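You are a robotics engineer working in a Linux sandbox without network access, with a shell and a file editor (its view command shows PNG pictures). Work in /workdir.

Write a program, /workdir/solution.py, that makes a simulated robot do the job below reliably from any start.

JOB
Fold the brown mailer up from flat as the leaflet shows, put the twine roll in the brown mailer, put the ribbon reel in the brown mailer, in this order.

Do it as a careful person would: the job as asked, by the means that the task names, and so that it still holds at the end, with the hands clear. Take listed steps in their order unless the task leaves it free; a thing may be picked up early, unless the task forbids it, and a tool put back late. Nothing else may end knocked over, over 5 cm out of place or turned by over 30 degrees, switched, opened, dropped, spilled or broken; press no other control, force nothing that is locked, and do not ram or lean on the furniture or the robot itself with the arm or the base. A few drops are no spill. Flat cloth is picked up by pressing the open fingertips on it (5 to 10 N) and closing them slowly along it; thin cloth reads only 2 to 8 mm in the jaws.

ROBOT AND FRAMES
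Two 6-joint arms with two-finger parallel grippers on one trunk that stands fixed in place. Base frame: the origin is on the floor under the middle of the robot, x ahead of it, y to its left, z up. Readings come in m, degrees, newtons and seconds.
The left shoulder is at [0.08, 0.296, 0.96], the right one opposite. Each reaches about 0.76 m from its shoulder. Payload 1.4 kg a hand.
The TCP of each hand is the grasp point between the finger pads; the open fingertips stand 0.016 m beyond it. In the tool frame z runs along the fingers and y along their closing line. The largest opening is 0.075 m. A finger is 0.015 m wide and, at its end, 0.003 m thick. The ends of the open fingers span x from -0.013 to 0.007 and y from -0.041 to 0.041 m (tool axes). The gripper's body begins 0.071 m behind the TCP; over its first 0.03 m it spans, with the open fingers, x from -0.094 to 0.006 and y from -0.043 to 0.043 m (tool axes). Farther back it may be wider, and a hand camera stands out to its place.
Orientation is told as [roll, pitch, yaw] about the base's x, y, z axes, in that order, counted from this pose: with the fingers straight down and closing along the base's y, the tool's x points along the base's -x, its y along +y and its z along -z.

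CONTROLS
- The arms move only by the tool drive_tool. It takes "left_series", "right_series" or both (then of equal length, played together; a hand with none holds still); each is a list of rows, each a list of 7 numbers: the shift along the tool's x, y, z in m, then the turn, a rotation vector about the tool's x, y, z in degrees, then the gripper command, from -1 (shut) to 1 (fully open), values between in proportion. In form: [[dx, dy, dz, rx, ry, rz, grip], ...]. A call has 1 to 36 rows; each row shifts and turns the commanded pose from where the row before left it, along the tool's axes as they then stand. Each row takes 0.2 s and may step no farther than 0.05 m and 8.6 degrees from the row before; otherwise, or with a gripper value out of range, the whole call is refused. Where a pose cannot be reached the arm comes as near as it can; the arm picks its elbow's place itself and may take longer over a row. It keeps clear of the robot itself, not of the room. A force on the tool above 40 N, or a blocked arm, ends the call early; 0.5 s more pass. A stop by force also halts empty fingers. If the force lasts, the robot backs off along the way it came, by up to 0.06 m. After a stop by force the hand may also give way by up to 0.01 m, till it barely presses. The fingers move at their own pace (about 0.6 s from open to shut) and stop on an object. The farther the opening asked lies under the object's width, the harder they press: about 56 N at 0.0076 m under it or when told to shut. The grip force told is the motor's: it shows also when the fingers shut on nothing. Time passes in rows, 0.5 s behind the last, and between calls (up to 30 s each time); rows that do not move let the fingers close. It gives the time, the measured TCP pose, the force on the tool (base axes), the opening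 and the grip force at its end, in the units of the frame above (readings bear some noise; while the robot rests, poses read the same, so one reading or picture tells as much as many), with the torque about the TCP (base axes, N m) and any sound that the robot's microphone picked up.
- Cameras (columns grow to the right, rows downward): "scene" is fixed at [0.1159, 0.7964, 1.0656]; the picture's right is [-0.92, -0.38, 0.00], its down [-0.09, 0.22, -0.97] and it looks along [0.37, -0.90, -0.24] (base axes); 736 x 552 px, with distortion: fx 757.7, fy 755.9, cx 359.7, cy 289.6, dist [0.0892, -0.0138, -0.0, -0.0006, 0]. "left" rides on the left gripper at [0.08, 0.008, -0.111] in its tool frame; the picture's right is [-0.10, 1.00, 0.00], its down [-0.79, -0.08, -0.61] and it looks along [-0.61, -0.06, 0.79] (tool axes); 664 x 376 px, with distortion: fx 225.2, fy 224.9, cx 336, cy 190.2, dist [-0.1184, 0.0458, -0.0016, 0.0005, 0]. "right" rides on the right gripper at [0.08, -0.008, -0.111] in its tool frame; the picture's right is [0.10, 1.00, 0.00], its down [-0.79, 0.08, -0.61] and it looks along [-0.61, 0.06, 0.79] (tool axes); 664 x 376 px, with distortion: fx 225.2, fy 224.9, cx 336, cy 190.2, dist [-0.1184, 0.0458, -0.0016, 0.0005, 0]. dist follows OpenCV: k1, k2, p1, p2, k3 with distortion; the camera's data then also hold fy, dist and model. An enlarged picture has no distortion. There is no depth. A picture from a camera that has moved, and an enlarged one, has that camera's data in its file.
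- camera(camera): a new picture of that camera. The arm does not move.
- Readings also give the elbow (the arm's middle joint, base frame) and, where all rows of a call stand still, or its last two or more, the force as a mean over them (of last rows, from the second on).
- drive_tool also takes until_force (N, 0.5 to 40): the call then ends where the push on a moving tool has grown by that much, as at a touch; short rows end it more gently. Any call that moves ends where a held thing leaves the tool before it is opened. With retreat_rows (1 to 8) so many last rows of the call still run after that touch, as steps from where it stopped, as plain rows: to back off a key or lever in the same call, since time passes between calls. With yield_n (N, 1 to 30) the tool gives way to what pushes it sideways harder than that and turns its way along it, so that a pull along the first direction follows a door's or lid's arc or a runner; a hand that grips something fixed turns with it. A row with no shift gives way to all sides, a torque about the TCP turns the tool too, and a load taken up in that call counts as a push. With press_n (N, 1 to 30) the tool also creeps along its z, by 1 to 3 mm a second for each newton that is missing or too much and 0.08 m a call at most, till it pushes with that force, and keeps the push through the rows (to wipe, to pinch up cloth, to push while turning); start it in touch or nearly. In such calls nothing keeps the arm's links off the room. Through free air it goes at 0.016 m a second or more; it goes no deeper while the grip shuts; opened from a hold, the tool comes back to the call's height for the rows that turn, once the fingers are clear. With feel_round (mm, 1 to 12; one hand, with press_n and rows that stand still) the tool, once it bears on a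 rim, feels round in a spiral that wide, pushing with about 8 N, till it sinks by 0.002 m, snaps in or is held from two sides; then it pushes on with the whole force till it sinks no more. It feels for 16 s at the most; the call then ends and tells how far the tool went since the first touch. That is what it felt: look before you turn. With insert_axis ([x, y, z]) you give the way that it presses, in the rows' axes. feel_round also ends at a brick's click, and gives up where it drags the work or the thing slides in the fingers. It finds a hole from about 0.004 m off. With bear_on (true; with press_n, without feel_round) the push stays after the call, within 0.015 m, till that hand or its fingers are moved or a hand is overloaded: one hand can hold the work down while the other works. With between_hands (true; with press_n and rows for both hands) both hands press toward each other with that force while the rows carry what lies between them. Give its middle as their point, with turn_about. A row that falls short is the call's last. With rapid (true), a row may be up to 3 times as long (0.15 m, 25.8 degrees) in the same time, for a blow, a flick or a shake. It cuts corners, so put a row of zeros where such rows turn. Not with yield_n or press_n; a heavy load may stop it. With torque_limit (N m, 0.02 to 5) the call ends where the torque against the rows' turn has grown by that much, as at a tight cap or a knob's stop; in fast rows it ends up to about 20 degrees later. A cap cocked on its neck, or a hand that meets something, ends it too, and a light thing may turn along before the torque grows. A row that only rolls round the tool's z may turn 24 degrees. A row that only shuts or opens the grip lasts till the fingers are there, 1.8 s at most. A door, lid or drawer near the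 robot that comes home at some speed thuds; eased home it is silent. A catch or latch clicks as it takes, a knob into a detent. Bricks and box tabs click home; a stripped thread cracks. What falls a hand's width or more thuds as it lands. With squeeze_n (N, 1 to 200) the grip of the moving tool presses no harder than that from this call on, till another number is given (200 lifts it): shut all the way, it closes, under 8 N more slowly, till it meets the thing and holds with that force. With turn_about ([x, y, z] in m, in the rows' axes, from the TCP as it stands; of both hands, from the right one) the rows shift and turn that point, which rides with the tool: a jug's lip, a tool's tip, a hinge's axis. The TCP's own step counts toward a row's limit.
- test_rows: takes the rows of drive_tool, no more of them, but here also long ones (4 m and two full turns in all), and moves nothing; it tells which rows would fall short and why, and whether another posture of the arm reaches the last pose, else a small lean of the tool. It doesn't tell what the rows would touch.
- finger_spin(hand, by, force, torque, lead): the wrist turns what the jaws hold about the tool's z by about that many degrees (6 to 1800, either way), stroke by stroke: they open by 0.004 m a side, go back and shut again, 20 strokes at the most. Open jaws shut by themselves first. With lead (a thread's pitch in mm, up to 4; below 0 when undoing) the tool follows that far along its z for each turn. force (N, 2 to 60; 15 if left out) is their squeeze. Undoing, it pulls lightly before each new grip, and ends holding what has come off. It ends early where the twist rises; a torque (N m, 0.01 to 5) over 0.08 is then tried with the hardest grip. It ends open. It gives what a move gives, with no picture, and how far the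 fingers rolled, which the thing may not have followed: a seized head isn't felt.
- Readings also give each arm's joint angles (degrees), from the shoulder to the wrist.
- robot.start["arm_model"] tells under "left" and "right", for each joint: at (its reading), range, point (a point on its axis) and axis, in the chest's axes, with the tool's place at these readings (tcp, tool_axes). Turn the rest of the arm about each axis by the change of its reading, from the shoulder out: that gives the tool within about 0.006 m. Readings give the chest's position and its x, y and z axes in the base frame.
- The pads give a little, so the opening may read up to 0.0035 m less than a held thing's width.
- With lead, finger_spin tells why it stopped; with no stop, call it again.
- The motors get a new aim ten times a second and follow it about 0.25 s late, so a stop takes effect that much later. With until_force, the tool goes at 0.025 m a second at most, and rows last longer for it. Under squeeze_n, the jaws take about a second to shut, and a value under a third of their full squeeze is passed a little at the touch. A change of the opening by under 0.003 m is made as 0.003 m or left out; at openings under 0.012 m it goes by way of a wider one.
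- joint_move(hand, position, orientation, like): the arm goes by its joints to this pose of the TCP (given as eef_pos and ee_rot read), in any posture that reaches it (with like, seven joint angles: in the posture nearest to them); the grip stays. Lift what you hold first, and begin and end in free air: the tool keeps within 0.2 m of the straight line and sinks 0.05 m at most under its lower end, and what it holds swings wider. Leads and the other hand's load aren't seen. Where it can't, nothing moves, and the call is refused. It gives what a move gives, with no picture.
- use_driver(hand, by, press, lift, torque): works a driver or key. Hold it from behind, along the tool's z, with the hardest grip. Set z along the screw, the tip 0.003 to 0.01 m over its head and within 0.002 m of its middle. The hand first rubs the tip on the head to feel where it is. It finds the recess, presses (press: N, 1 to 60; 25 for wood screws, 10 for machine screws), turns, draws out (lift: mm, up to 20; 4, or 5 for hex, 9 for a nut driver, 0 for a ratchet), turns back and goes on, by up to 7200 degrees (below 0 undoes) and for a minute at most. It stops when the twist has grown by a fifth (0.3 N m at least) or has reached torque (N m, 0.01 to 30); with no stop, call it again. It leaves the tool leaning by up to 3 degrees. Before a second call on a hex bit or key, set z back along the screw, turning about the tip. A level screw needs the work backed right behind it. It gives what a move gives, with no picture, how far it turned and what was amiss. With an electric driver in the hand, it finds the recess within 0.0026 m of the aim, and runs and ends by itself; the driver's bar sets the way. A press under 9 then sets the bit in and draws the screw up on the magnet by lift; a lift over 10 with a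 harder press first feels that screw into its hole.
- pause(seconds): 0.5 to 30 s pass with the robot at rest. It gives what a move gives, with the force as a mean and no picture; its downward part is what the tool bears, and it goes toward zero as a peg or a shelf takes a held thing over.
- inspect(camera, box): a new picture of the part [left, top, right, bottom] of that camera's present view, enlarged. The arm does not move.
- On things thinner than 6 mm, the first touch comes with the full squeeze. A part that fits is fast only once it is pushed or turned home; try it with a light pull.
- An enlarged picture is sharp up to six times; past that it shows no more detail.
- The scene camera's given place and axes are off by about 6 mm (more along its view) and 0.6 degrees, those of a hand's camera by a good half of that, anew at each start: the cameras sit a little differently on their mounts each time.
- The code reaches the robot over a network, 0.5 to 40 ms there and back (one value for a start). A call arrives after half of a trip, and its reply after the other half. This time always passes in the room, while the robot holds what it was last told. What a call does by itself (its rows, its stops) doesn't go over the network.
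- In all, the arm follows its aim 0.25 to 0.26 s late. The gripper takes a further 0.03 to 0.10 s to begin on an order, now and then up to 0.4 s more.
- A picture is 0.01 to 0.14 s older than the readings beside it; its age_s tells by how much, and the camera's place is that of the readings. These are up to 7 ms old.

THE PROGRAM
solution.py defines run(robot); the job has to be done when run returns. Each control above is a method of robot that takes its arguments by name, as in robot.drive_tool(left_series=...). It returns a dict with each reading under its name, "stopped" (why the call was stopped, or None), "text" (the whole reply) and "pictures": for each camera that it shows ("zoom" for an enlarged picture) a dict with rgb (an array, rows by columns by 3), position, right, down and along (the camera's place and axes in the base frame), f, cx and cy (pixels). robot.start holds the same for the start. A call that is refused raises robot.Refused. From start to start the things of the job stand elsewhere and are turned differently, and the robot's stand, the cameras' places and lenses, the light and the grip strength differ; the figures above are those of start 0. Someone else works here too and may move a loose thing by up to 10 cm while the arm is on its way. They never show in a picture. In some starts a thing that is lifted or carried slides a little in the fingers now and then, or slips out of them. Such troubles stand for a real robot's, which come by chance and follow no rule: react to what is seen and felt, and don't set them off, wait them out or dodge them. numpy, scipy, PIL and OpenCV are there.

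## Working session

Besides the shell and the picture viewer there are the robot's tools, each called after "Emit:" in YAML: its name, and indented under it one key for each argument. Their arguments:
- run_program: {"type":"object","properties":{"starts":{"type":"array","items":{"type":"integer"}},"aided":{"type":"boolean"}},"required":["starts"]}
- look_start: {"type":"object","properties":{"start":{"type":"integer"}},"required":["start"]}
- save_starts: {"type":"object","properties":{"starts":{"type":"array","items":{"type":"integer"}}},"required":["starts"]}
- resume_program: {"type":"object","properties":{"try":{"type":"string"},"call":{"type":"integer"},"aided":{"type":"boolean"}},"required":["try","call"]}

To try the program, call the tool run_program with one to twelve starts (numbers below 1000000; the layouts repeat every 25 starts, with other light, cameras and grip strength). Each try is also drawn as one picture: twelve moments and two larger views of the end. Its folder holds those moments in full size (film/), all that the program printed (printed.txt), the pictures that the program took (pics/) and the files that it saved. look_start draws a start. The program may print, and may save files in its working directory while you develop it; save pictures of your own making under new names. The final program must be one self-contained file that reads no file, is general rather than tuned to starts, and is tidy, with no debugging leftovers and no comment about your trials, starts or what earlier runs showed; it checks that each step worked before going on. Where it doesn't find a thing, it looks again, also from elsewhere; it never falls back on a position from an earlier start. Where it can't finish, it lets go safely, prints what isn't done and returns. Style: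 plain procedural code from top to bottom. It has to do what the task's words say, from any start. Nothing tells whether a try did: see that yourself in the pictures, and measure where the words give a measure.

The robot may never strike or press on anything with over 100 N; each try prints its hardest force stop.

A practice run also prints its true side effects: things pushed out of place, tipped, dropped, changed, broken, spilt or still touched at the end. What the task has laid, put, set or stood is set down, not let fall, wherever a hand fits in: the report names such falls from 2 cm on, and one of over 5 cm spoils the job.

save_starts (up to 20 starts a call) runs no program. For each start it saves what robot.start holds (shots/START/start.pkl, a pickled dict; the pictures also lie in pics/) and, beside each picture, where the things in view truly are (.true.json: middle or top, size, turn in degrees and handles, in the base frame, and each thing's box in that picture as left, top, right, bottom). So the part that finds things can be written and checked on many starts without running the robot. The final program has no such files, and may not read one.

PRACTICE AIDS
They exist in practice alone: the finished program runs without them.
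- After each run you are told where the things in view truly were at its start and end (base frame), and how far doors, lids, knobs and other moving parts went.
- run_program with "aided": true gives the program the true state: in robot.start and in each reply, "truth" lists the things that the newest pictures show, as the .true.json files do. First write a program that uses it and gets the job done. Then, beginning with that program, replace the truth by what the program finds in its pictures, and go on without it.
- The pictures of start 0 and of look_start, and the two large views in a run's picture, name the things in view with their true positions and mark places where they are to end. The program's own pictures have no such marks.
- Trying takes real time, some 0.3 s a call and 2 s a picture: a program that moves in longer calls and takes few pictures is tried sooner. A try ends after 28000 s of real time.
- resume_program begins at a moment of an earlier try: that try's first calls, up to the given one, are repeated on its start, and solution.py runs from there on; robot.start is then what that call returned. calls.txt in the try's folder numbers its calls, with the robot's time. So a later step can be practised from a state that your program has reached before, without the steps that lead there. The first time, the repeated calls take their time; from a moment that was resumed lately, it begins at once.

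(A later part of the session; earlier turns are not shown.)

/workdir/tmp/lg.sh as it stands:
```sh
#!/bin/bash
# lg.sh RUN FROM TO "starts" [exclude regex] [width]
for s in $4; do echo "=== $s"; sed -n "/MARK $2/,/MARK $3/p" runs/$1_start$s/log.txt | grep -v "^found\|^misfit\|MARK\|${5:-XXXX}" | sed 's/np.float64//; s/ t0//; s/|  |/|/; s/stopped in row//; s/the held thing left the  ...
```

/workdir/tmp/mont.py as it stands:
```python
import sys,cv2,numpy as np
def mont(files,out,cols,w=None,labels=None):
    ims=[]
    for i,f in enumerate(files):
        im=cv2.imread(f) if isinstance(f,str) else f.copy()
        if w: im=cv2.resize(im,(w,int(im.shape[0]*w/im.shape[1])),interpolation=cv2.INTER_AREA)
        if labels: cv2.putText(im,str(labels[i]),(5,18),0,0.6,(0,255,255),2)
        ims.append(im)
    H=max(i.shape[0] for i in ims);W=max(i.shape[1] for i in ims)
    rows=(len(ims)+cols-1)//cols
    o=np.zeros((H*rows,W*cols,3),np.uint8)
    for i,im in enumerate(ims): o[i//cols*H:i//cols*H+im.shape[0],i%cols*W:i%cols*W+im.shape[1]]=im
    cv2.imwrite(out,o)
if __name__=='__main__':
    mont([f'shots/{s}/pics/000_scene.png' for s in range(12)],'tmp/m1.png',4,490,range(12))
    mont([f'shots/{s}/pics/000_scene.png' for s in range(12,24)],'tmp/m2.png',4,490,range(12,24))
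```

```bash
cd /workdir && tmp/lg.sh 061 ears right "30 42" "SEE\|  (-\|  roll\|  deep" 130 | head -90
```

```text
=== 30
 around | M[1,2,-1] y0 l:[28,89,34] f[-2,0,0]
 on ear w2.2 | lbe89 | l:[29,86,33] f[-2,0,0]
 swung | B87 | l:[16,85,21] f[-3,4,5]
clamp w2.2 | l:[12,87,17] f[0,0,16]
unpin | M[1,2,0] y0 
 upright F75.1 B87.2 lfe95.1 lbe86.9 li16.9 rfe95.0 rbe85.8 | M[-5,7,-1] y4 r:[-62,-74,34] f[-11,-5,5]
straight ri17.2 | r:[-91,-148,69] f[4,1,-5]
 clamped w2.9 d3.1 | rt13 ri2 | M[-2,0,-1] y0 r:[-5,-44,25] f[-1,-2,2]
 lifted w2.9 | ro29 rt62 ri7 | M[-2,-1,0] y-1 r:[-6,-43,35] f[1,-2,-2]
top | ro11 rt54 ri12 | r:[-16,-48,98] f[1,0,-4]
 shut 12 w18.4 lfe96.5 lbe87.8 rfe89.2 rbe89.4 ro89.1 rt52.2 ri107.3 | r:[-4,9,33] f[-4,-1,7]
 shut 25 w14.8 rt50.9 ri114.6 | r:[-4,8,33] f[-3,1,6]
 shut 45 w8.6 rfe90.0 ro90.6 rt53.8 ri123.6 | r:[-4,6,32] f[-1,1,6]
 down 9 w8.3 rt55.2 ri122.9 | r:[-6,7,29] f[-6,-2,19]
 down 15 w8.3 rt55.9 | r:[-8,9,28] f[-4,-1,24]
 down 20 w8.3 ri122.3 | r:[-13,7,21] f[-4,0,25]
 again rfe89.2 ro89.2 rt54.3 ri106.6 | M[-3,-1,0] y0 r:[-2,10,29] f[2,4,0]
 shut 12 w14.8 rt55.1 ri113.1 | M[-3,-2,-1] y0 r:[-3,9,27] f[2,1,1]
 shut 25 w9.0 lfe97.1 rfe90.0 ro90.5 rt55.9 ri121.9 | r:[-3,7,27] f[1,1,0]
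 down 9 w9.7 ri121.1 | r:[-5,8,23] f[-2,0,14]
 down 15 w9.4 F78.5 rt57.4 | r:[-8,8,14] f[0,3,13]
 down 20 w9.4 rt58.4 | r:[-12,8,4] f[3,2,12]
 again F79.3 lfe97.9 rfe89.3 ro89.5 rt57.8 ri110.0 | M[-3,-2,0] y-1 r:[-8,7,25] f[1,1,-2]
 shut 12 w8.6 rfe89.9 ro90.4 rt60.5 ri119.0 | r:[-9,5,23] f[-1,-1,0]
 down 9 w8.6 | M[-3,-2,-1] y-1 r:[-11,7,20] f[-3,-1,15]
 down 15 w8.6 | r:[-13,8,18] f[-3,1,20]
 down 20 w8.6 | r:[-16,7,16] f[-4,2,22]
closed 0 | rfe85 ro52 rt49 ri66 | M[-3,-2,0] y-1 
 shut 12 w8.6 F80.0 lfe98.9 lbe88.8 lo0.6 rt69.5 ri110.5 | M[-2,-1,-1] y-0 r:[-13,4,20] f[2,1,0]
 down 9 w8.6 | r:[-15,5,17] f[-4,-2,14]
 down 15 w8.6 | r:[-17,7,15] f[-1,1,19]
 down 20 w8.6 | r:[-21,6,12] f[-1,2,24]
 again rfe89.2 ro88.9 rt65.8 ri99.8 | M[-2,-1,0] y-0 r:[-9,7,25] f[0,1,-1]
 shut 12 w8.6 F80.6 rfe89.9 ro89.9 rt69.8 ri110.3 | M[-2,-1,-1] y-0 r:[-10,5,24] f[-1,1,3]
 down 9 w8.6 | r:[-11,6,21] f[-4,-2,15]
 down 15 w8.6 | r:[-13,6,20] f[-8,-2,20]
 down 20 w8.6 ri109.7 | r:[-17,6,16] f[-3,0,24]
 again rfe89.2 ro88.9 rt67.6 ri98.7 | M[-2,-1,0] y-0 r:[-8,7,27] f[2,3,-2]
 shut 12 w9.0 ro90.0 rt69.3 ri110.8 | M[-2,-1,-1] y-0 r:[-8,4,26] f[0,0,3]
 down 9 w9.0 | r:[-10,6,21] f[-2,-1,13]
 down 15 w9.0 | r:[-12,6,13] f[1,2,13]
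 down 20 w9.0 | r:[-16,7,4] f[3,2,12]
closed 0 | rfe85 ro52 rt50 ri66 | M[-2,-1,0] y-0 
unpin | B74 lbe86 | M[-4,-3,-1] y-1 
Stopped, because the tab of the right wall is not in its slot. Not done: fold the mailer, put the twine roll in the mailer, put th
=== 42
 around | l:[27,86,34] f[1,-1,0]
 on ear w2.2 | lbe89 | l:[28,85,33] f[1,-1,0]
 swung | B86 | l:[16,85,20] f[2,-2,4]
clamp w2.2 | l:[12,86,17] f[3,0,17]
unpin | 
 upright B85.7 lfe94.1 lbe87.7 li18.5 rfe96.6 rbe86.7 | M[-7,7,-1] y4 r:[-65,-74,39] f[-1,-4,0]
straight ri16.5 | r:[-91,-151,72] f[-1,2,-5]
 clamped w3.1 d2.4 | rt11 ri5 | M[-3,0,-1] y-1 r:[-4,-45,25] f[0,-2,1]
 lifted w2.8 | lfe95 ro32 rt59 ri7 | M[-3,-2,0] y-2 r:[-6,-42,36] f[0,-1,-2]
top | rt54 ri14 | r:[-15,-51,104] f[3,1,-2]
 shut 12 w17.6 lfe95.7 lbe88.6 rfe89.4 rbe89.3 ro89.1 rt56.6 ri105.4 | r:[-6,6,31] f[-3,-1,6]
 shut 25 w8.7 rfe90.0 rbe89.9 ro90.5 rt55.8 ri121.8 | r:[-6,3,30] f[-8,-4,5]
 down 9 w10.4 rt53.8 | r:[-7,4,25] f[-4,-1,14]
 down 15 w10.4 F77.6 rt55.5 | r:[-10,4,11] f[1,1,12]
 down 20 w10.1 rt56.6 | r:[-17,4,0] f[3,2,12]
 again F78.5 lfe96.6 rfe89.3 ro89.3 rt55.7 ri107.6 | M[-3,-2,0] y-1 r:[-9,7,24] f[1,1,0]
 shut 12 w9.0 rfe90.0 ro90.5 rt58.4 ri120.3 | r:[-9,2,23] f[-2,-1,2]
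 down 9 w9.0 F79.1 rt59.0 | M[-3,-2,-1] y-1 r:[-11,3,18] f[-2,0,12]
 down 15 w9.0 rt59.8 ri119.7 | r:[-13,3,11] f[0,0,14]
 down 20 w9.0 | r:[-16,4,3] f[1,3,14]
 again rfe89.2 rbe89.3 ro89.0 rt60.7 ri103.1 | M[-2,-2,0] y-1 r:[-7,6,26] f[1,0,-2]
 shut 12 w9.0 F79.7 rfe90.0 ro90.3 rt62.8 ri116.9 | r:[-8,3,25] f[-1,0,2]
 down 9 w9.0 | M[-2,-2,-1] y-1 r:[-9,3,20] f[-3,-1,12]
 down 15 w9.0 | r:[-12,3,12] f[1,0,12]
 down 20 w9.0 | r:[-16,4,2] f[3,2,12]
closed 0 | rfe85 ro52 rt50 ri66 | M[-2,-2,0] y-1 
 shut 12 w8.7 lfe97.7 lbe89.5 lo0.7 rt69.5 ri110.5 | M[-4,-1,0] y-1 r:[-11,3,19] f[-8,-3,2]
 down 9 w8.7 F80.3 | M[-4,-1,-1] y-1 r:[-13,4,17] f[-2,1,12]
 down 15 w8.7 | r:[-15,5,15] f[-3,-1,18]
 down 20 w8.7 | r:[-17,5,13] f[-3,0,21]
 again rfe89.2 ro88.9 rt65.5 ri99.9 | M[-4,-1,0] y-1 r:[-5,7,27] f[3,3,-2]
 shut 12 w9.0 rfe90.0 ro90.0 rt69.4 ri110.6 | r:[-6,4,25] f[-1,0,1]
 down 9 w9.2 | M[-4,-1,-1] y-1 r:[-7,5,21] f[-1,0,12]
 down 15 w9.2 | r:[-10,5,11] f[0,2,13]
 down 20 w9.2 | r:[-13,5,3] f[3,2,13]
 again rfe89.2 ro89.0 rt66.5 ri100.4 | M[-4,-1,0] y-1 r:[-6,6,25] f[0,0,-2]
 shut 12 w9.0 ro90.0 rt69.4 ri110.7 | r:[-7,5,24] f[0,0,1]
 down 9 w9.0 | M[-4,-1,-1] y-1 r:[-9,5,20] f[-3,-1,14]
 down 15 w9.0 | r:[-10,5,19] f[-3,0,20]
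 down 20 w9.0 | r:[-12,6,16] f[-3,0,23]
closed 0 | rfe86 ro52 rt50 ri66 | M[-4,-1,0] y-1 
unpin | B74 lbe85 | M[-2,-3,-1] y-1 
Stopped, because the tab of the right wall is not in its slot. Not done: fold the mailer, put the twine roll in the mailer, put th
```

```bash
cd /workdir && grep -n "SEE\|MARK" runs/061_start30/log.txt | sed -n '/MARK ears/,$p' | head; ls runs/061_start30/pics | tail -22 | tr '\n' ' '; ls runs/061_start30/film; cat tmp/zm.py
```

```text
149:== MARK ears call 503 t 795.2
150:  SEE27 left [424, -14] -91 d[-1,-2,-1] y-0.4 229 0.95 F93/75 tuck16 B66/63 lid-5 ri18 li18
156:== MARK clamped call 522 t 825.4
157:  SEE28 right [427, -17] -90 d[2,0,-1] y-0.1 229 0.96 F93/75 tuck19 B91/87 lid-7 ri18 li18
160:  SEE29 right [434, -15] -86 d[2,0,-1] y-0.0 232 0.99 F93/75 tuck19 B90 lid-5 ri18 li18
177:  SEE30 right [434, -16] -88 d[3,1,-1] y-0.3 236 0.98 F93/75 tuck17 B88 lid-2 ri16/12 li18 ro12 rt51/54
207:  SEE31 right [432, -15] -88 d[3,1,-1] y0.2 207 0.99 F93/80 tuck16 B87 lid-1 ri66 li18 ro53 rt46/49
208:  SEE32 right [432, -14] -88 d[2,1,-1] y0.3 206 0.98 F93/80 tuck16 B87 lid-1 ri66 li18 ro53 rt47
235:  SEE33 right [431, -16] -89 d[4,2,-1] y-0.4 209 0.98 F93/81 tuck17 B87 lid-1 ri67 li18 ro53 rt47/50
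475_left.json 475_left.png 488_left.json 488_left.png 500_right.json 500_right.png 535_left.json 535_left.png 559_left.json 559_left.png 578_right.json 578_right.png 589_right.json 589_right.png 617_right.json 617_right.png 660_right.json 660_right.png 663_right.json 663_right.png 702_right.json 702_right.png 00_0s.png
01_31s.png
02_66s.png
03_114s.png
04_163s.png
05_228s.png
06_314s.png
07_460s.png
08_613s.png
09_767s.png
10_897s.png
11_1020s.png
import sys,glob,cv2,numpy as np
sys.path.insert(0,'/workdir/tmp')
from mont import mont
run=sys.argv[1] if len(sys.argv)>1 and sys.argv[1]!='-' else sorted(glob.glob('/workdir/runs/*'),key=lambda s:int(s.split('/')[-1].split('_')[0]))[-1]
if not run.startswith('/'): run=glob.glob(f'/workdir/runs/{run}*')[0]
pat=sys.argv[2] if len(sys.argv)>2 else '*'
cols=int(sys.argv[3]) if len(sys.argv)>3 else 4
w=int(sys.argv[4]) if len(sys.argv)>4 else 490
f=[x for x in sorted(glob.glob(f'{run}/pics/{pat}.png')) if '/000_' not in x] if '/' not in pat else sorted(glob.glob(f'{run}/{pat}.png'))
if len(sys.argv)>5: f=eval('f['+sys.argv[5]+']')
ims=[]
for x in f:
    im=cv2.imread(x).astype(float); g=np.log(0.45)/np.log(max(im.mean(),10)/255); ims.append((255*(im/255)**min(g,1)).astype(np.uint8))
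mont(ims,'/workdir/tmp/m1.png',cols,w,[x.split('/')[-1][:-4] for x in f]); print(run,len(f))
```

```bash
cd /workdir && python3 - <<'EOF'
import cv2,numpy as np
ims=[]
for f in ('runs/061_start30/pics/578_right.png','runs/061_start30/pics/589_right.png'):
    im=cv2.imread(f).astype(float); g=np.log(0.45)/np.log(max(im.mean(),10)/255); im=(255*(im/255)**min(g,1)).astype(np.uint8)
    ims.append(cv2.resize(im[0:300,40:400],None,fx=2.6,fy=2.6,interpolation=cv2.INTER_CUBIC))
cv2.imwrite('tmp/m1.png',np.hstack(ims))
EOF
```

```text
(no output)
```

View /workdir/tmp/m1.png

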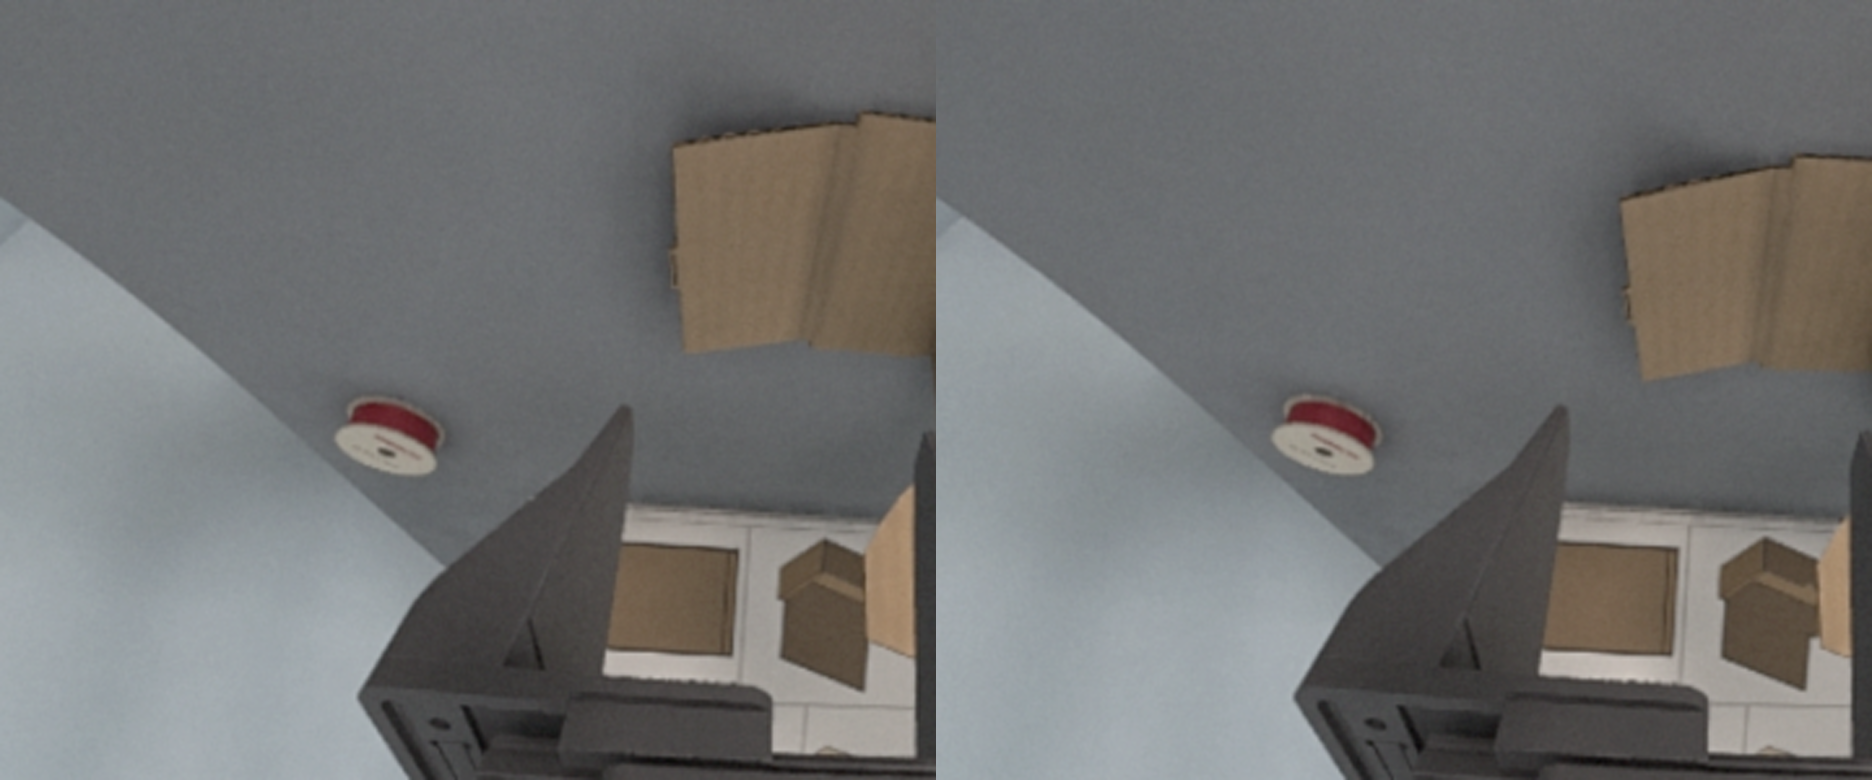

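```bash
cd /workdir && python3 - <<'EOF'
import cv2,numpy as np
ims=[]
for f in ('runs/061_start30/pics/578_right.png','runs/061_start26/pics/'+sorted(__import__('os').listdir('runs/061_start26/pics'))[0]):
    pass
for f in ('runs/061_start30/pics/578_right.png','runs/061_start30/pics/589_right.png'):
    im=cv2.imread(f).astype(float); g=np.log(0.45)/np.log(max(im.mean(),10)/255); im=(255*(im/255)**min(g,1)).astype(np.uint8)
    ims.append(cv2.resize(im[0:240,430:664][::-1,::-1],None,fx=3.4,fy=3.4,interpolation=cv2.INTER_CUBIC))
cv2.imwrite('tmp/m1.png',np.hstack(ims))
EOF
```

```text
(no output)
```

View /workdir/tmp/m1.png

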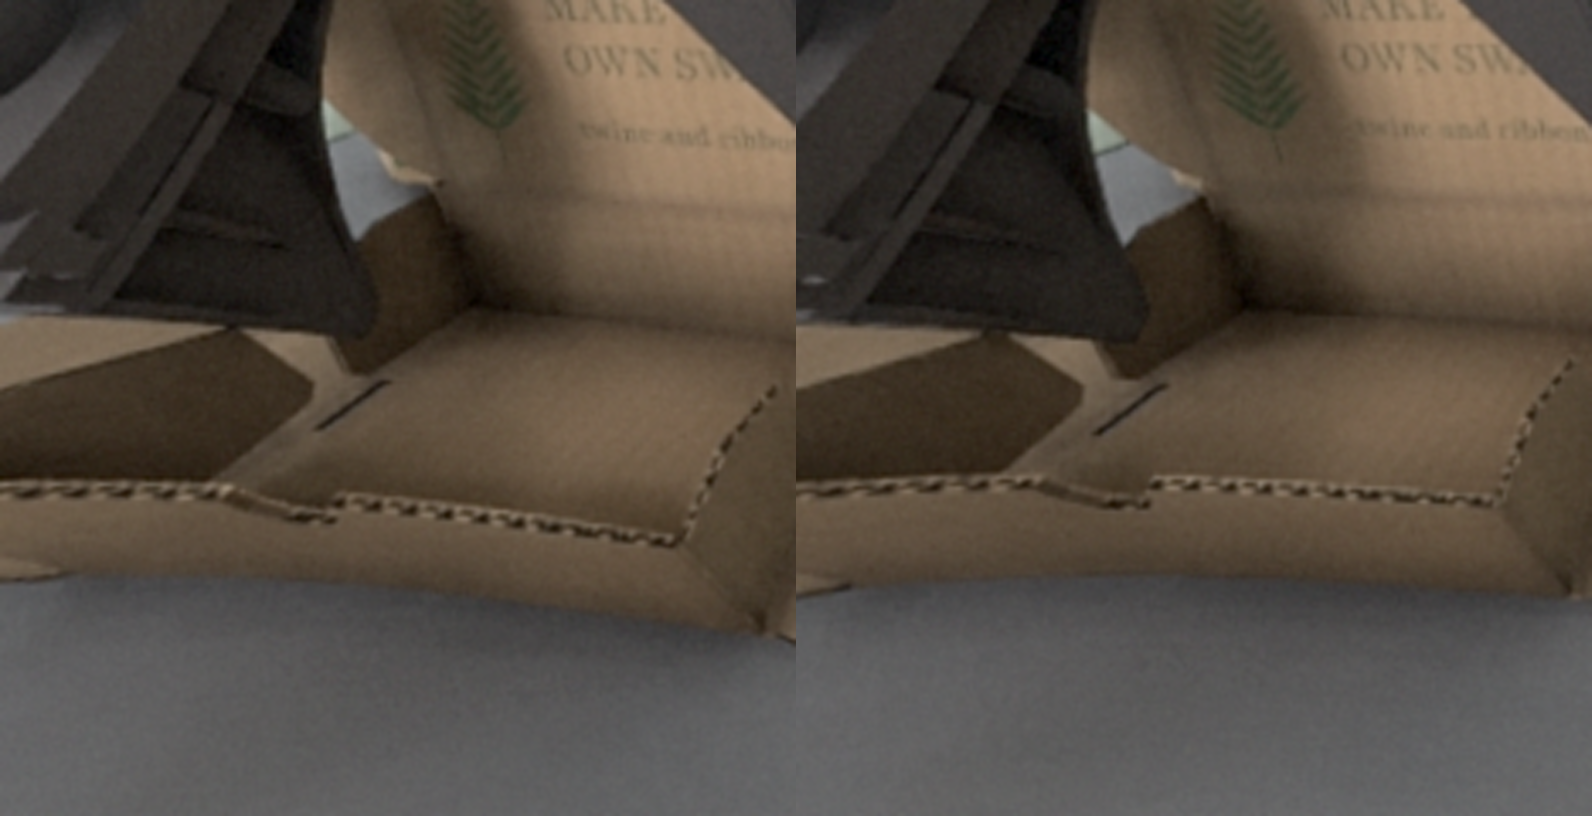

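```bash
cd /workdir && tmp/lg.sh 061 clamped left "26 31 41 45" "SEE\|  (-\|  roll\|  deep\|clamped w\|lifted\|^top\|unpin\|^straight" 130 | sed 's/ [lr][fb]e[0-9.]*//g; s/ M\[[-0-9,]*\] y[-0-9]*//; s/| |/|/'
```

```text
=== 26
 upright F92.7 B87.3 li16.8 | r:[-57,-77,36] f[-4,-3,3]
 shut 12 w21.1 lo0.7 ro89.0 rt96.3 ri63.7 | r:[-7,9,24] f[1,2,1]
 shut 25 w20.0 ro90.1 rt90.3 ri70.7 | r:[-7,10,24] f[-1,1,1]
 shut 45 w18.6 rt85.2 ri77.7 | r:[-7,9,24] f[-2,0,3]
 let up w24.6 ro88.5 rt87.4 ri72.5 | 
 shut 12 w18.1 rt84.8 ri80.6 | r:[-8,8,23] f[-1,0,2]
 shut 25 w9.2 ro90.0 rt69.6 ri110.5 | r:[-8,6,24] f[-4,-4,2]
 down 9 w9.5 rt81.2 ri99.2 | r:[-9,5,18] f[-1,0,11] heard: click
closed 1 | ri98 | 
 on top | rt87 ri92 | r:[-8,19,58] f[-3,-1,8]
 seat 8 ro89.4 rt87.5 ri91.7 | r:[-9,17,52] f[2,1,7]
 seat 16 rt95.1 ri84.1 | r:[-11,16,47] f[0,2,15]
 seat 22 | r:[-14,15,43] f[3,1,18]
seated | 
clamp wall w8.9 | ri86 | r:[-10,5,12] f[-2,0,16]
 shut 12 w19.4 lo89.6 lt97.5 li61.4 rt94.4 ri86.2 | l:[7,7,28] f[0,1,4]
 shut 25 w18.6 lo90.4 lt93.1 li66.3 | l:[7,8,27] f[0,0,4]
 shut 45 w17.8 lt90.8 li69.5 | l:[7,8,28] f[2,-1,4]
 let up w23.8 lo88.6 lt87.9 li64.8 | 
 shut 12 w17.8 lo90.0 lt90.3 li70.9 | l:[6,8,29] f[0,-1,1]
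 shut 25 w17.0 lt87.3 li74.6 | l:[7,8,29] f[0,0,2]
 shut 45 w16.2 lt84.6 li78.5 | l:[7,8,29] f[2,-3,2]
 let up w20.8 lt86.0 li70.5 | 
 shut 12 w16.5 li77.1 | l:[6,8,31] f[0,0,0]
 shut 25 w15.7 lt82.5 li81.6 ro90.0 | l:[6,8,31] f[0,0,2]
 shut 45 w14.0 lt78.3 li88.3 | l:[6,8,31] f[0,-2,3]
 let up w20.5 lt81.3 li74.4 | 
 shut 12 w15.4 lt82.8 li81.3 | l:[5,7,32] f[0,0,1]
 shut 25 w14.9 lt81.4 li83.4 | l:[5,7,32] f[0,0,3]
 shut 45 w13.2 lt76.8 li90.7 | l:[5,7,33] f[1,-2,3]
 let up w19.7 lo89.1 lt78.2 li79.4 | 
 shut 12 w14.6 lo90.5 lt80.0 li85.5 | l:[5,7,33] f[2,-1,2]
 shut 25 w14.0 lt78.8 li87.5 | l:[5,7,33] f[2,-3,3]
 shut 45 w12.4 lt74.1 li95.4 | l:[5,7,33] f[1,-3,2]
 let up w18.6 lo89.3 lt76.7 li82.1 | 
 down 9 w15.9 lo90.1 lt78.7 li88.2 | l:[5,7,24] f[4,-3,14]
 down 15 w16.2 | l:[6,7,21] f[1,0,18]
 down 20 w17.3 lo89.4 li89.5 | l:[9,6,12] f[-2,0,17]
 again lo88.3 li83.2 | t1 l:[6,8,27] f[-2,1,-3]
 shut 12 w15.1 lo89.6 lt77.5 li90.9 | l:[7,7,26] f[1,-1,1]
 shut 25 w13.0 lo90.5 lt72.2 li99.1 | l:[7,6,26] f[0,-1,2]
 shut 45 w8.4 F87.8 lt67.8 li112.2 | l:[8,4,25] f[0,-1,2]
 down 9 w8.4 | l:[9,5,23] f[-1,0,16]
 down 15 w8.4 | l:[10,4,22] f[2,-1,21]
 down 20 w8.4 | l:[14,2,18] f[2,-1,26]
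 again lo88.2 lt69.6 li91.6 | l:[5,7,28] f[-1,1,-1]
 shut 12 w9.2 lo90.0 li110.8 | l:[6,4,27] f[-1,-1,3]
 down 9 w8.9 lt78.6 li101.8 | l:[8,6,24] f[3,-4,16]
 down 15 w8.9 | l:[9,5,23] f[2,-1,22]
 down 20 w8.9 | l:[11,2,20] f[3,-2,24]
closed 0 | 
 on top | lt83 li96 | l:[9,21,61] f[1,-1,1]
 seat 8 F89.1 lt86.8 li92.4 | l:[11,18,50] f[0,1,7]
 seat 16 lt95.0 li85.2 | l:[13,17,47] f[-1,1,14]
 seat 22 | l:[15,15,44] f[0,1,19]
seated | 
ends lt94.2 rt93.3 | 
=== 31
 upright F92.7 B85.8 li18.5 | r:[-53,-76,37] f[-3,-2,2]
 shut 12 w20.7 lo0.7 ro88.9 rt94.5 ri66.6 | r:[-6,11,25] f[-1,2,2]
 shut 25 w19.1 ro90.2 rt87.7 ri74.3 | r:[-6,11,25] f[1,1,3]
 shut 45 w9.0 rt70.9 ri109.2 | r:[-6,6,26] f[2,3,0]
 down 9 w9.7 ro89.6 rt80.5 ri99.9 | r:[-8,7,21] f[-3,1,14] heard: click
closed 1 | 
 on top | rt85 ri94 | r:[-9,18,54] f[0,0,2]
 seat 8 rt88.8 ri90.5 | r:[-9,17,51] f[-1,0,8]
 seat 16 rt95.1 ri84.1 | r:[-11,17,47] f[2,1,15]
 seat 22 | r:[-14,16,43] f[2,0,19]
seated | 
clamp wall w9.0 | ri87 | r:[-8,5,12] f[-1,-2,16]
 shut 12 w19.5 F88.9 lo89.5 lt98.3 li60.5 rt94.5 ri86.0 | l:[7,7,27] f[0,1,2]
 shut 25 w18.7 lt95.2 li64.1 | l:[7,7,27] f[-1,2,3]
 shut 45 w17.9 lo90.4 lt91.5 li68.5 | l:[7,8,27] f[-1,1,3]
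 let up w24.2 lo88.6 li63.7 | 
 shut 12 w18.7 lt93.1 li68.5 | l:[7,6,26] f[2,-1,2]
 shut 25 w17.9 lo89.7 lt89.1 li72.9 | l:[8,7,26] f[1,-1,2]
 shut 45 w17.2 lo90.3 lt85.7 li77.2 | l:[7,7,26] f[2,-1,2]
 let up w23.0 lo88.3 lt86.4 li71.2 | 
 shut 12 w17.5 lo89.1 lt87.1 li76.8 | l:[8,7,26] f[0,0,1]
 shut 25 w16.4 lo90.1 lt82.0 li83.0 | l:[8,7,26] f[-1,0,2]
 shut 45 w15.2 lt78.2 li88.5 | l:[8,7,26] f[2,-2,3]
 let up w21.1 lo88.3 lt79.8 li81.9 | 
 shut 12 w16.0 lo89.3 li87.6 | l:[8,6,25] f[-1,1,2]
 shut 25 w14.4 lo90.4 lt75.0 li93.9 | l:[8,6,25] f[0,0,2]
 shut 45 w8.6 lt68.9 li111.1 | l:[8,4,25] f[-1,2,3]
 down 9 w9.4 lo89.6 lt81.3 li99.2 | l:[9,4,21] f[3,-3,12] heard: click
closed 1 | 
 on top | lt84 li95 | l:[10,19,55] f[1,1,4]
 seat 8 lt84.5 li94.7 | l:[12,19,50] f[0,1,6]
 seat 16 lt95.0 li84.2 | l:[14,18,46] f[-2,1,14]
CUT 7 (left hand): the arm was blocked; the commanded pose []
 seat 22 | t1 l:[12,22,54] f[0,1,1]
seated | 
ends rt93.8 ri85.4 | 
=== 41
 upright F92.7 B85.8 li18.0 | r:[-56,-75,37] f[-5,-3,2]
 shut 12 w19.5 B87.6 lo0.7 ro88.9 rt97.9 ri61.7 | r:[-8,14,27] f[0,3,3]
 shut 25 w19.1 rt96.8 ri63.1 | r:[-8,14,27] f[0,2,2]
 shut 45 w16.8 ro90.4 rt84.6 ri78.6 | r:[-8,14,27] f[-1,0,3]
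 let up w23.0 ro88.4 rt86.4 ri72.3 | 
 shut 12 w17.5 rt87.7 ri76.5 | r:[-9,13,27] f[-1,0,1]
 shut 25 w16.4 ro89.4 rt83.3 ri82.1 | r:[-9,13,27] f[0,0,2]
 shut 45 w9.4 rt70.2 ri109.9 | r:[-6,8,27] f[2,2,2]
 down 9 w10.1 rt80.6 ri99.8 | r:[-8,8,22] f[-2,-1,14] heard: click
closed 1 | 
 on top | ri98 | r:[-13,17,53] f[-2,-1,5]
 seat 8 B88.4 ro90.0 rt89.5 ri89.7 | r:[-14,16,49] f[-2,0,9]
 seat 16 rt95.0 ri84.2 | r:[-17,16,45] f[1,1,15]
 seat 22 | r:[-21,15,42] f[-1,0,20]
seated | 
clamp wall w9.0 | ri86 | r:[-9,6,12] f[-1,0,16]
 shut 12 w20.7 F89.0 lo89.4 lt98.2 li60.6 ri85.8 | l:[6,9,27] f[0,1,2]
 shut 25 w19.5 lo90.1 lt93.7 li66.0 | l:[6,9,27] f[-2,2,3]
 shut 45 w17.5 lt85.6 li77.1 | l:[6,8,27] f[0,0,4]
 let up w23.8 lo88.4 lt87.3 li71.3 | 
 shut 12 w18.7 lo89.1 lt89.2 li73.7 | l:[6,8,26] f[-1,1,1]
 shut 25 w17.5 lo90.1 lt83.9 li80.2 | l:[6,8,26] f[-1,0,2]
 shut 45 w8.6 lt69.3 li110.8 | l:[6,4,27] f[3,-1,1]
 down 9 w8.6 | l:[8,6,24] f[2,-1,16]
 down 15 w8.6 | l:[9,5,22] f[0,-1,21]
 down 20 w8.6 | l:[12,4,17] f[6,0,26]
 again lo89.0 lt73.8 li96.1 | t1 l:[6,5,26] f[-1,0,-1]
 shut 12 w8.6 lo90.0 lt69.5 li110.6 | l:[7,4,25] f[4,-2,4]
 down 9 w8.6 | l:[8,4,22] f[2,0,16]
 down 15 w8.6 | l:[10,5,21] f[2,-1,19]
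 down 20 w8.6 | l:[12,5,18] f[5,0,24]
 again lo89.0 lt73.2 li97.3 | l:[7,5,26] f[0,0,-3]
 shut 12 w8.6 lo90.0 lt69.7 li110.3 | l:[7,4,25] f[0,0,0]
 down 9 w8.6 | l:[9,4,22] f[2,0,14]
 down 15 w8.6 | l:[10,5,20] f[2,0,19]
 down 20 w8.6 | l:[14,4,17] f[2,0,24]
closed 0 | lo52 lt55 li64 | 
 shut 12 w9.0 | l:[11,3,21] f[-2,2,0]
 down 9 w9.0 | l:[13,4,18] f[2,0,16]
 down 15 w9.0 lt70.6 li109.5 | l:[14,4,16] f[1,0,18]
 down 20 w9.0 lt76.6 li103.7 | l:[17,3,14] f[1,0,22]
 again li102.0 | l:[8,4,25] f[-1,1,-2]
 shut 12 w9.4 lt78.3 | l:[10,3,23] f[2,0,2]
 down 9 w9.4 lt84.2 li96.3 | l:[12,4,14] f[1,1,10] heard: click
closed 1 | 
 on top | li94 | l:[7,20,63] f[3,0,2]
 seat 8 lt87.0 li92.2 | l:[8,19,53] f[-1,0,8]
 seat 16 lt95.0 li84.9 | l:[9,16,49] f[0,1,15]
 seat 22 | l:[12,16,46] f[-1,0,20]
seated | 
ends lt94.4 rt93.8 | 
=== 45
 upright F92.9 B88.4 li15.0 | r:[-52,-76,35] f[-5,-3,3]
 shut 12 w20.4 lo0.7 ro89.2 rt96.7 ri63.1 | r:[-6,9,25] f[-1,2,3]
 shut 25 w19.2 ro89.9 rt91.0 ri70.0 | r:[-5,9,25] f[-1,0,4]
 shut 45 w18.0 rt86.6 ri75.6 | r:[-5,9,25] f[-2,0,5]
 let up w23.8 ro88.3 ri68.5 | 
 shut 12 w18.2 ro89.2 rt87.8 ri75.5 | r:[-4,9,27] f[1,1,1]
 shut 25 w16.0 ro90.4 rt79.8 ri86.0 | r:[-5,10,27] f[1,-2,2]
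 shut 45 w8.6 rt69.7 ri110.3 | r:[-5,7,26] f[-1,0,2]
 down 9 w9.2 ro89.7 rt80.6 ri99.8 | r:[-6,6,20] f[-2,-2,12] heard: click
closed 1 | 
 on top | rt87 ri92 | r:[-10,18,52] f[-6,0,6]
 seat 8 rt88.5 ri90.8 | r:[-11,18,50] f[-1,-1,9]
 seat 16 rt95.2 ri84.1 | r:[-13,17,46] f[1,1,14]
 seat 22 | r:[-16,17,43] f[1,1,20]
seated | 
clamp wall w8.8 | ri86 | r:[-6,4,14] f[-1,0,18]
 shut 12 w19.8 F88.7 lo89.4 lt97.1 li62.1 rt94.6 ri86.0 | l:[7,8,26] f[0,1,1]
 shut 25 w18.8 lo90.1 lt91.4 li69.1 | l:[7,8,26] f[0,0,2]
 shut 45 w17.8 lt88.2 li73.2 | l:[7,8,26] f[1,0,3]
 let up w24.0 lo88.4 li67.9 | 
 shut 12 w18.4 lo89.3 lt89.7 li72.7 | l:[7,7,26] f[0,0,1]
 shut 25 w17.2 lo90.2 lt84.1 li79.7 | l:[7,8,26] f[0,0,2]
 shut 45 w8.6 lt68.2 li111.8 | l:[8,5,26] f[-3,1,4]
 down 9 w8.4 | l:[9,4,24] f[2,0,15]
 down 15 w8.4 | l:[10,5,22] f[1,-1,20]
 down 20 w8.4 | l:[12,4,21] f[3,-2,25]
 again lo88.3 lt70.8 li91.7 | l:[5,8,28] f[0,1,-5]
 shut 12 w8.8 lo90.0 lt69.3 li110.7 | l:[6,5,27] f[0,-1,2]
 down 9 w8.8 | l:[8,5,24] f[3,-1,15]
 down 15 w8.8 lt71.0 li109.1 | l:[9,5,23] f[1,-1,19]
 down 20 w9.0 lt81.9 li98.6 | l:[12,4,20] f[1,-2,23] heard: click
closed 1 | 
 on top | lt84 li96 | l:[8,21,60] f[-1,0,0]
 seat 8 F89.3 lt85.3 li93.9 | l:[10,17,50] f[0,0,9]
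 seat 16 lt95.0 li84.3 | l:[13,17,46] f[-1,-1,14]
 seat 22 | l:[16,15,42] f[-2,0,22]
seated | 
ends rt93.5 | 
```

```bash
cd /workdir && for s in 26 30 31 38 39 40 41 42 45 47 48 49; do echo "== $s"; grep -B1 -A1 "CUT\|REFUSED\|!! reach" runs/061_start$s/log.txt | grep -v "^--" | sed 's/np.float64//; s/ t0//; s/|  |/|/; s/stopped in row//; s/the held thing left the tool.*/HELD/; s/  */ /g' | cut -c1-100 | head -24; done
```

```text
== 26
== 30
CUT None ['an: row 15 (row 15: joint 4 at its end (1 is at the shoulder); short by 0.016 m and 0.0 d
REFUSED it found no way there; nothing moved
CUT None ['an: row 1 (row 1: joint 4 at its end (1 is at the shoulder); short by 0.021 m and 3.0 deg
misfit [0.9 1.1 1.5 1.7] 25
 press | M[-2,1,-1] y1 l:[30,10,-3] f[0,3,21]
 !! reach left [ 46. 74. 40. 89. 108. 55.] [0.35 0.02 0.77]
 top 59.0 47.9 | F50 | M[-2,-1,-1] y-0 l:[29,4,-3] f[6,-11,22]
 !! reach left [ 46. 74. 40. 89. 108. 55.] [0.35 0.02 0.77]
cracked 59.0 | F21 | M[-3,8,0] y-0 
 press | M[-3,-4,0] y0 r:[-2,19,-3] f[3,1,21]
CUT 7 (right hand): the force on the tool passed its limit []
 top 60.5 49.7 | tuck18 | M[-3,-1,0] y0 r:[-3,7,7] f[1,0,0]
== 31
 | r:[0,-1,1] f[3,0,10]
CUT 5 (left hand): the arm was blocked (hand on something o []
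 slid | M[-45,58,-1] y47 l:[-11,10,0] f[7,-2,12]
 seat 16 lt95.0 li84.2 | l:[14,18,46] f[-2,1,14]
CUT 7 (left hand): the arm was blocked; the commanded pose []
 seat 22 | M[0,0,0] y-0 t1 l:[12,22,54] f[0,1,1]
== 38
 press | M[2,1,-1] y-1 r:[-54,13,-1] f[-2,1,19]
CUT 7 (right hand): the force on the tool passed its limit []
 top 60.4 47.9 | F19 | M[2,4,-1] y1 r:[-52,4,4] f[0,-1,0]
 (-2, 37) w46 [-4. 30.] | lbe92 rbe88 ro79 | 
CUT 5 (right hand): HELD
CUT 3 (right hand): HELD
 (-2, 36) w35 [-0. 39.] | lfe98 lbe93 rfe96 ro82 rt42 ri79 | M[-6,1,0] y-4 
CUT 6 (right hand): HELD
CUT 4 (left hand): the arm was blocked; the commanded pose []
 (-2, 34) w27 [ 3. 33.] | F82 rfe89 ro87 rt60 ri88 | M[-6,-1,0] y-4 
== 39
 seat 16 rt95.2 ri84.1 | M[-3,-1,0] y0 r:[-13,14,46] f[0,0,15]
CUT 7 (right hand): the arm was blocked; the commanded pose []
CUT 4 (left hand): the arm was blocked; the commanded pose []
CUT 4 (left hand): the arm was blocked; the commanded pose []
 seat 22 F79.5 lbe82.2 rfe-48.8 | M[5,10,0] y9 t1 r:[-11,18,54] f[0,0,0]
== MARK right call 595 t 956.2
CUT 1 (right hand): the force on the tool passed its limit []
 SEE31 left [456, -7] -92 d[-2,1,-1] y-0.2 237 0.99 F84/80 tuck17 B90 lid-3 ri95/84 li17 ro91 rt85/9
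== 40
== 41
== 42
== 45
== 47
== 48
 seat 16 rt95.1 ri84.2 | r:[-15,15,46] f[-2,-1,16]
CUT None ["an: row 4 (row 4: the arm would meet the robot's body; short by 0.005 m and 1.0 degrees)"
 seat 22 | r:[-17,15,44] f[-1,0,20]
seated | M[-2,-3,-1] y-1 
CUT 8 (right hand): the arm was blocked (forearm on the oth []
clamp wall w0.0 | lbe88 rfe-58 | M[3,11,-1] y9 r:[-4,3,19] f[2,2,17]
 (-76, 32) w30 [-79. 30.] | lo11 lt6 li25 rfe-56 | M[3,3,-1] y-1 
CUT 4 (right hand): the force on the tool passed its limit []
 deep w27.3 d-20.4 x4.0 | F83 lo8 lt4 li21 rfe-59 | M[21,-19,1] y-4 t1 
== 49
```

```bash
cd /workdir && grep "^edges" runs/061_start*/log.txt | sed 's/runs.061_//; s/.log.txt//' | cut -c1-150; tmp/lg.sh 061 back right "48" "  (-\|  roll\|  deep\|  press\|  top\|shut\|let up\|  ear\|sight\|low" 120 | head -70
```

```text
start26:edges [ 0.25  0.7  -0.32  0.44] [ 0.44 -0.01  0.74] -106 [ 0.4  -0.02  0.74] [0.42 0.02 0.74]
start30:edges [ 0.19  0.66 -0.46  0.29] [ 0.37 -0.09  0.74] -138 [ 0.39 -0.02  0.74] [ 0.42 -0.02  0.74]
start31:edges [ 0.29  0.76 -0.46  0.29] [ 0.42 -0.15  0.74] -55 [ 0.44 -0.09  0.74] [ 0.44 -0.02  0.74]
start38:edges [ 0.26  0.72 -0.31  0.44] [0.42 0.01 0.74] -23 [0.41 0.02 0.74] [0.42 0.02 0.74]
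start39:edges [ 0.3   0.75 -0.31  0.45] [0.44 0.1  0.74] -106 [ 0.45 -0.02  0.74] [0.45 0.02 0.74]
start40:edges [ 0.26  0.71 -0.4   0.35] [ 0.44 -0.09  0.74] -114 [ 0.41 -0.02  0.74] [ 0.42 -0.02  0.74]
start41:edges [ 0.24  0.68 -0.32  0.44] [0.4  0.13 0.74] 29 [0.39 0.02 0.74] [0.42 0.02 0.74]
start42:edges [ 0.26  0.7  -0.28  0.49] [0.49 0.07 0.74] -5 [0.41 0.02 0.74] [0.42 0.02 0.74]
start45:edges [ 0.18  0.65 -0.41  0.35] [ 0.36 -0.04  0.74] -126 [ 0.39 -0.02  0.74] [ 0.42 -0.02  0.74]
start47:edges [ 0.26  0.68 -0.41  0.34] [ 0.38 -0.06  0.74] -94 [ 0.41 -0.02  0.74] [ 0.42 -0.02  0.74]
start48:edges [ 0.21  0.63 -0.4   0.36] [ 0.43 -0.1   0.74] 14 [ 0.39 -0.02  0.74] [ 0.42 -0.02  0.74]
start49:edges [ 0.2   0.66 -0.31  0.44] [0.4  0.1  0.74] -170 [ 0.39 -0.02  0.74] [0.42 0.02 0.74]
=== 48
grasp right (60, 0, 0) 7
 SEE10 right [395, -21] 5 d[1,-4,2] y0.7 121 0.73 F84/80 tuck16 B69 lid3/-1
 around | M[-1,4,0] y-1 r:[62,-1,32] f[1,1,0]
pinched 2.3 | F90 B68 | r:[60,0,28] f[9,2,1]
dragged 2.3 | B67 | M[-1,-2,0] y-0 r:[60,-2,26] f[0,3,1]
let go | M[-1,-2,-1] y-0 
 SEE11 right [413, -15] -77 d[-1,-2,0] y1.2 128 0.8 F85/90 tuck16 B69 lid-3
grasp right (30, 0, 1) 8
 SEE12 right [414, -16] -77 d[0,-1,1] y1.2 121 0.77 F87/90 tuck15 B70/67 lid-5/-1
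 around | M[0,1,-1] y-1 r:[28,-2,31] f[0,0,1]
pinched 2.3 | M[-1,-2,-1] y-1 r:[28,-2,29] f[-1,0,2]
dragged 2.3 | M[2,1,0] y0 r:[30,0,29] f[2,-2,1]
let go | M[2,1,-1] y0 
 SEE13 right [420, -17] -89 d[0,-2,0] y0.6 115 0.75 F87 tuck15 B67 lid-2
aside ribbon reel [ 0.31 -0.31] [ 0.59 -0.31] [0.056]
gripped ribbon reel w52.8 true[311, -303, 10] tilt0 | M[0,2,-1] y-1 r:[-2,1,14] f[3,0,6]
 SEE14 right [421, -21] -89 d[3,0,-2] y0.4 253 0.9 F91 tuck17 B67 lid-2
cracked 64.7 | F83 rt0 ri9 | M[-4,0,0] y-1 
 SEE15 right [421, -20] -90 d[3,0,-2] y0.7 242 0.91 F92/83 tuck17 B67 lid-2 ri9
cracked 60.3 | rt0 ri17 | M[-3,1,0] y-1 
 SEE16 right [421, -19] -90 d[2,-2,-2] y0.4 247 0.91 F91/83 tuck17 B66 lid-2 ri17
 SEE17 left [420, -14] -90 d[-2,-2,-4] y0.1 261 0.92 F92/83 tuck18 B67 lid-3/-0 ri16
cracked 60.0 | lt0 li10 | M[1,2,0] y-0 
 SEE18 left [421, -13] -90 d[-3,-1,-3] y0.6 255 0.92 F92/83 tuck18 B67 lid-3/-0 ri16 li9
cracked 57.4 | lt0 li15 | M[5,-1,0] y-1 
 SEE19 left [420, -15] -90 d[-3,0,-4] y0.4 248 0.93 F91/83 tuck18 B67 lid-3/-0 ri17 li16
hold | M[3,0,-1] y-0 l:[-14,40,0] f[-1,0,22]
 SEE20 right [420, -21] -90 d[3,-1,-1] y0.6 207 0.87 F91/83 tuck17 B66 lid-2 ri18 li16
right back ear | rbe84 | r:[30,-163,51] f[-1,3,-6]
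right front ear | r:[-30,-163,52] f[2,0,-2]
unpin | M[-2,1,-1] y-1 
hold | M[-3,2,-1] y-1 r:[-14,-41,-1] f[-2,-3,24]
 SEE21 left [421, -16] -91 d[-1,-2,-2] y-0.0 209 0.88 F93/80 tuck23 B62 lid-4 ri17 li16
left back ear | lbe83 | l:[30,165,53] f[0,-3,-7]
left front ear | l:[-32,163,53] f[-3,-3,-2]
 SEE22 left [426, -19] -94 d[-2,-3,-2] y0.6 215 0.91 F91/80 tuck24 B61 lid-3 ri17 li16
 around | M[2,3,-1] y-1 l:[27,86,36] f[-3,1,0]
 on ear w2.0 | lbe89 | l:[27,85,35] f[-2,1,1]
 swung | B84 | l:[15,86,22] f[-2,0,4]
clamp w2.0 | l:[10,85,17] f[-2,0,15]
unpin | B86 | M[2,3,0] y-1 
 SEE23 right [427, -24] -94 d[2,-1,-2] y1.0 230 0.95 F91/80 tuck18 B87 lid-2 ri18 li16
 upright F116.1 B86.2 lbe88.8 li15.2 rfe-27.3 rbe84.2 | M[-2,2,0] y0 r:[-45,-70,39] f[-5,1,2]
straight F81.7 rfe-30.3 ri17.1 | r:[-92,-148,67] f[-4,3,1]
 SEE24 right [428, -24] -93 d[2,-1,-2] y0.3 234 0.96 F91/82 tuck18 B87 lid-2 ri18 li16
 clamped w2.9 d4.6 | lbe94 rt5 ri12 | M[-10,-5,-1] y-5 r:[-11,-43,23] f[0,0,0]
 lifted w3.2 | ro35 rt52 ri11 | M[-8,-3,0] y-4 r:[-6,-36,36] f[1,-1,-3]
top | B88 rt48 ri16 | r:[-17,-47,100] f[0,0,-2]
 SEE25 right [425, -18] -97 d[3,1,-2] y0.3 250 0.95 F89/82 tuck17 B89 lid-2 ri12/16 li16 ro14 rt52/48
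 down 9 w10.1 rt82.7 ri97.8 | r:[-5,8,16] f[1,2,8] heard: click
closed 1 | 
 SEE26 right [420, -14] -101 d[3,1,-2] y0.3 168 0.87 F88/82 tuck17 B90 lid-2 ri95 li16 ro90 rt85/82
 on top | rt85 ri94 | M[-3,-1,0] y-0 r:[-12,18,52] f[-1,-2,-3]
 seat 8 rfe-56.2 rt90.6 ri88.6 | M[-3,-1,-1] y-0 r:[-11,17,50] f[-1,0,7]
 seat 16 rt95.1 ri84.2 | r:[-15,15,46] f[-2,-1,16]
CUT None ["an: row 4 (row 4: the arm would meet the robot's body; short by 0.005 m and 1.0 degrees)"]
 seat 22 | r:[-17,15,44] f[-1,0,20]
seated | M[-2,-3,-1] y-1 
CUT 8 (right hand): the arm was blocked (forearm on the oth []
clamp wall w0.0 | lbe88 rfe-58 | M[3,11,-1] y9 r:[-4,3,19] f[2,2,17]
unpin | B91 lbe86 | M[3,11,0] y9 
```

```bash
cd /workdir && grep -B12 -A6 "joint 4 at its end" runs/061_start30/log.txt | cut -c1-260 | head -30; grep -n "" runs/061_start30/calls.txt | sed -n 1,60p | cut -c1-120 | grep -n "joint_move\|Refus" | head
```

```text
CUT None ['an: row 15 (row 15: joint 4 at its end (1 is at the shoulder); short by 0.016 m and 0.0 degrees)']
REFUSED it found no way there; nothing moved
CUT None ['an: row 1 (row 1: joint 4 at its end (1 is at the shoulder); short by 0.021 m and 3.0 degrees)']
misfit [0.9 1.1 1.5 1.7] 25
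found twine roll [1.   1.   1.   0.98] [442.27 175.82] true[449, 175, 19] tilt0
found ribbon reel [0.32 0.46 1.   1.  ] [ 360.68 -383.2 ] true[367, -384, 10] tilt0
edges [ 0.19  0.66 -0.46  0.29] [ 0.37 -0.09  0.74] -138 [ 0.39 -0.02  0.74] [ 0.42 -0.02  0.74]
== MARK ready call 108 t 127.9
== MARK room call 108 t 127.9
1:1:1 1.0 s joint_move
2:2:2 2.2 s joint_move
9:9:9 12.7 s joint_move
```

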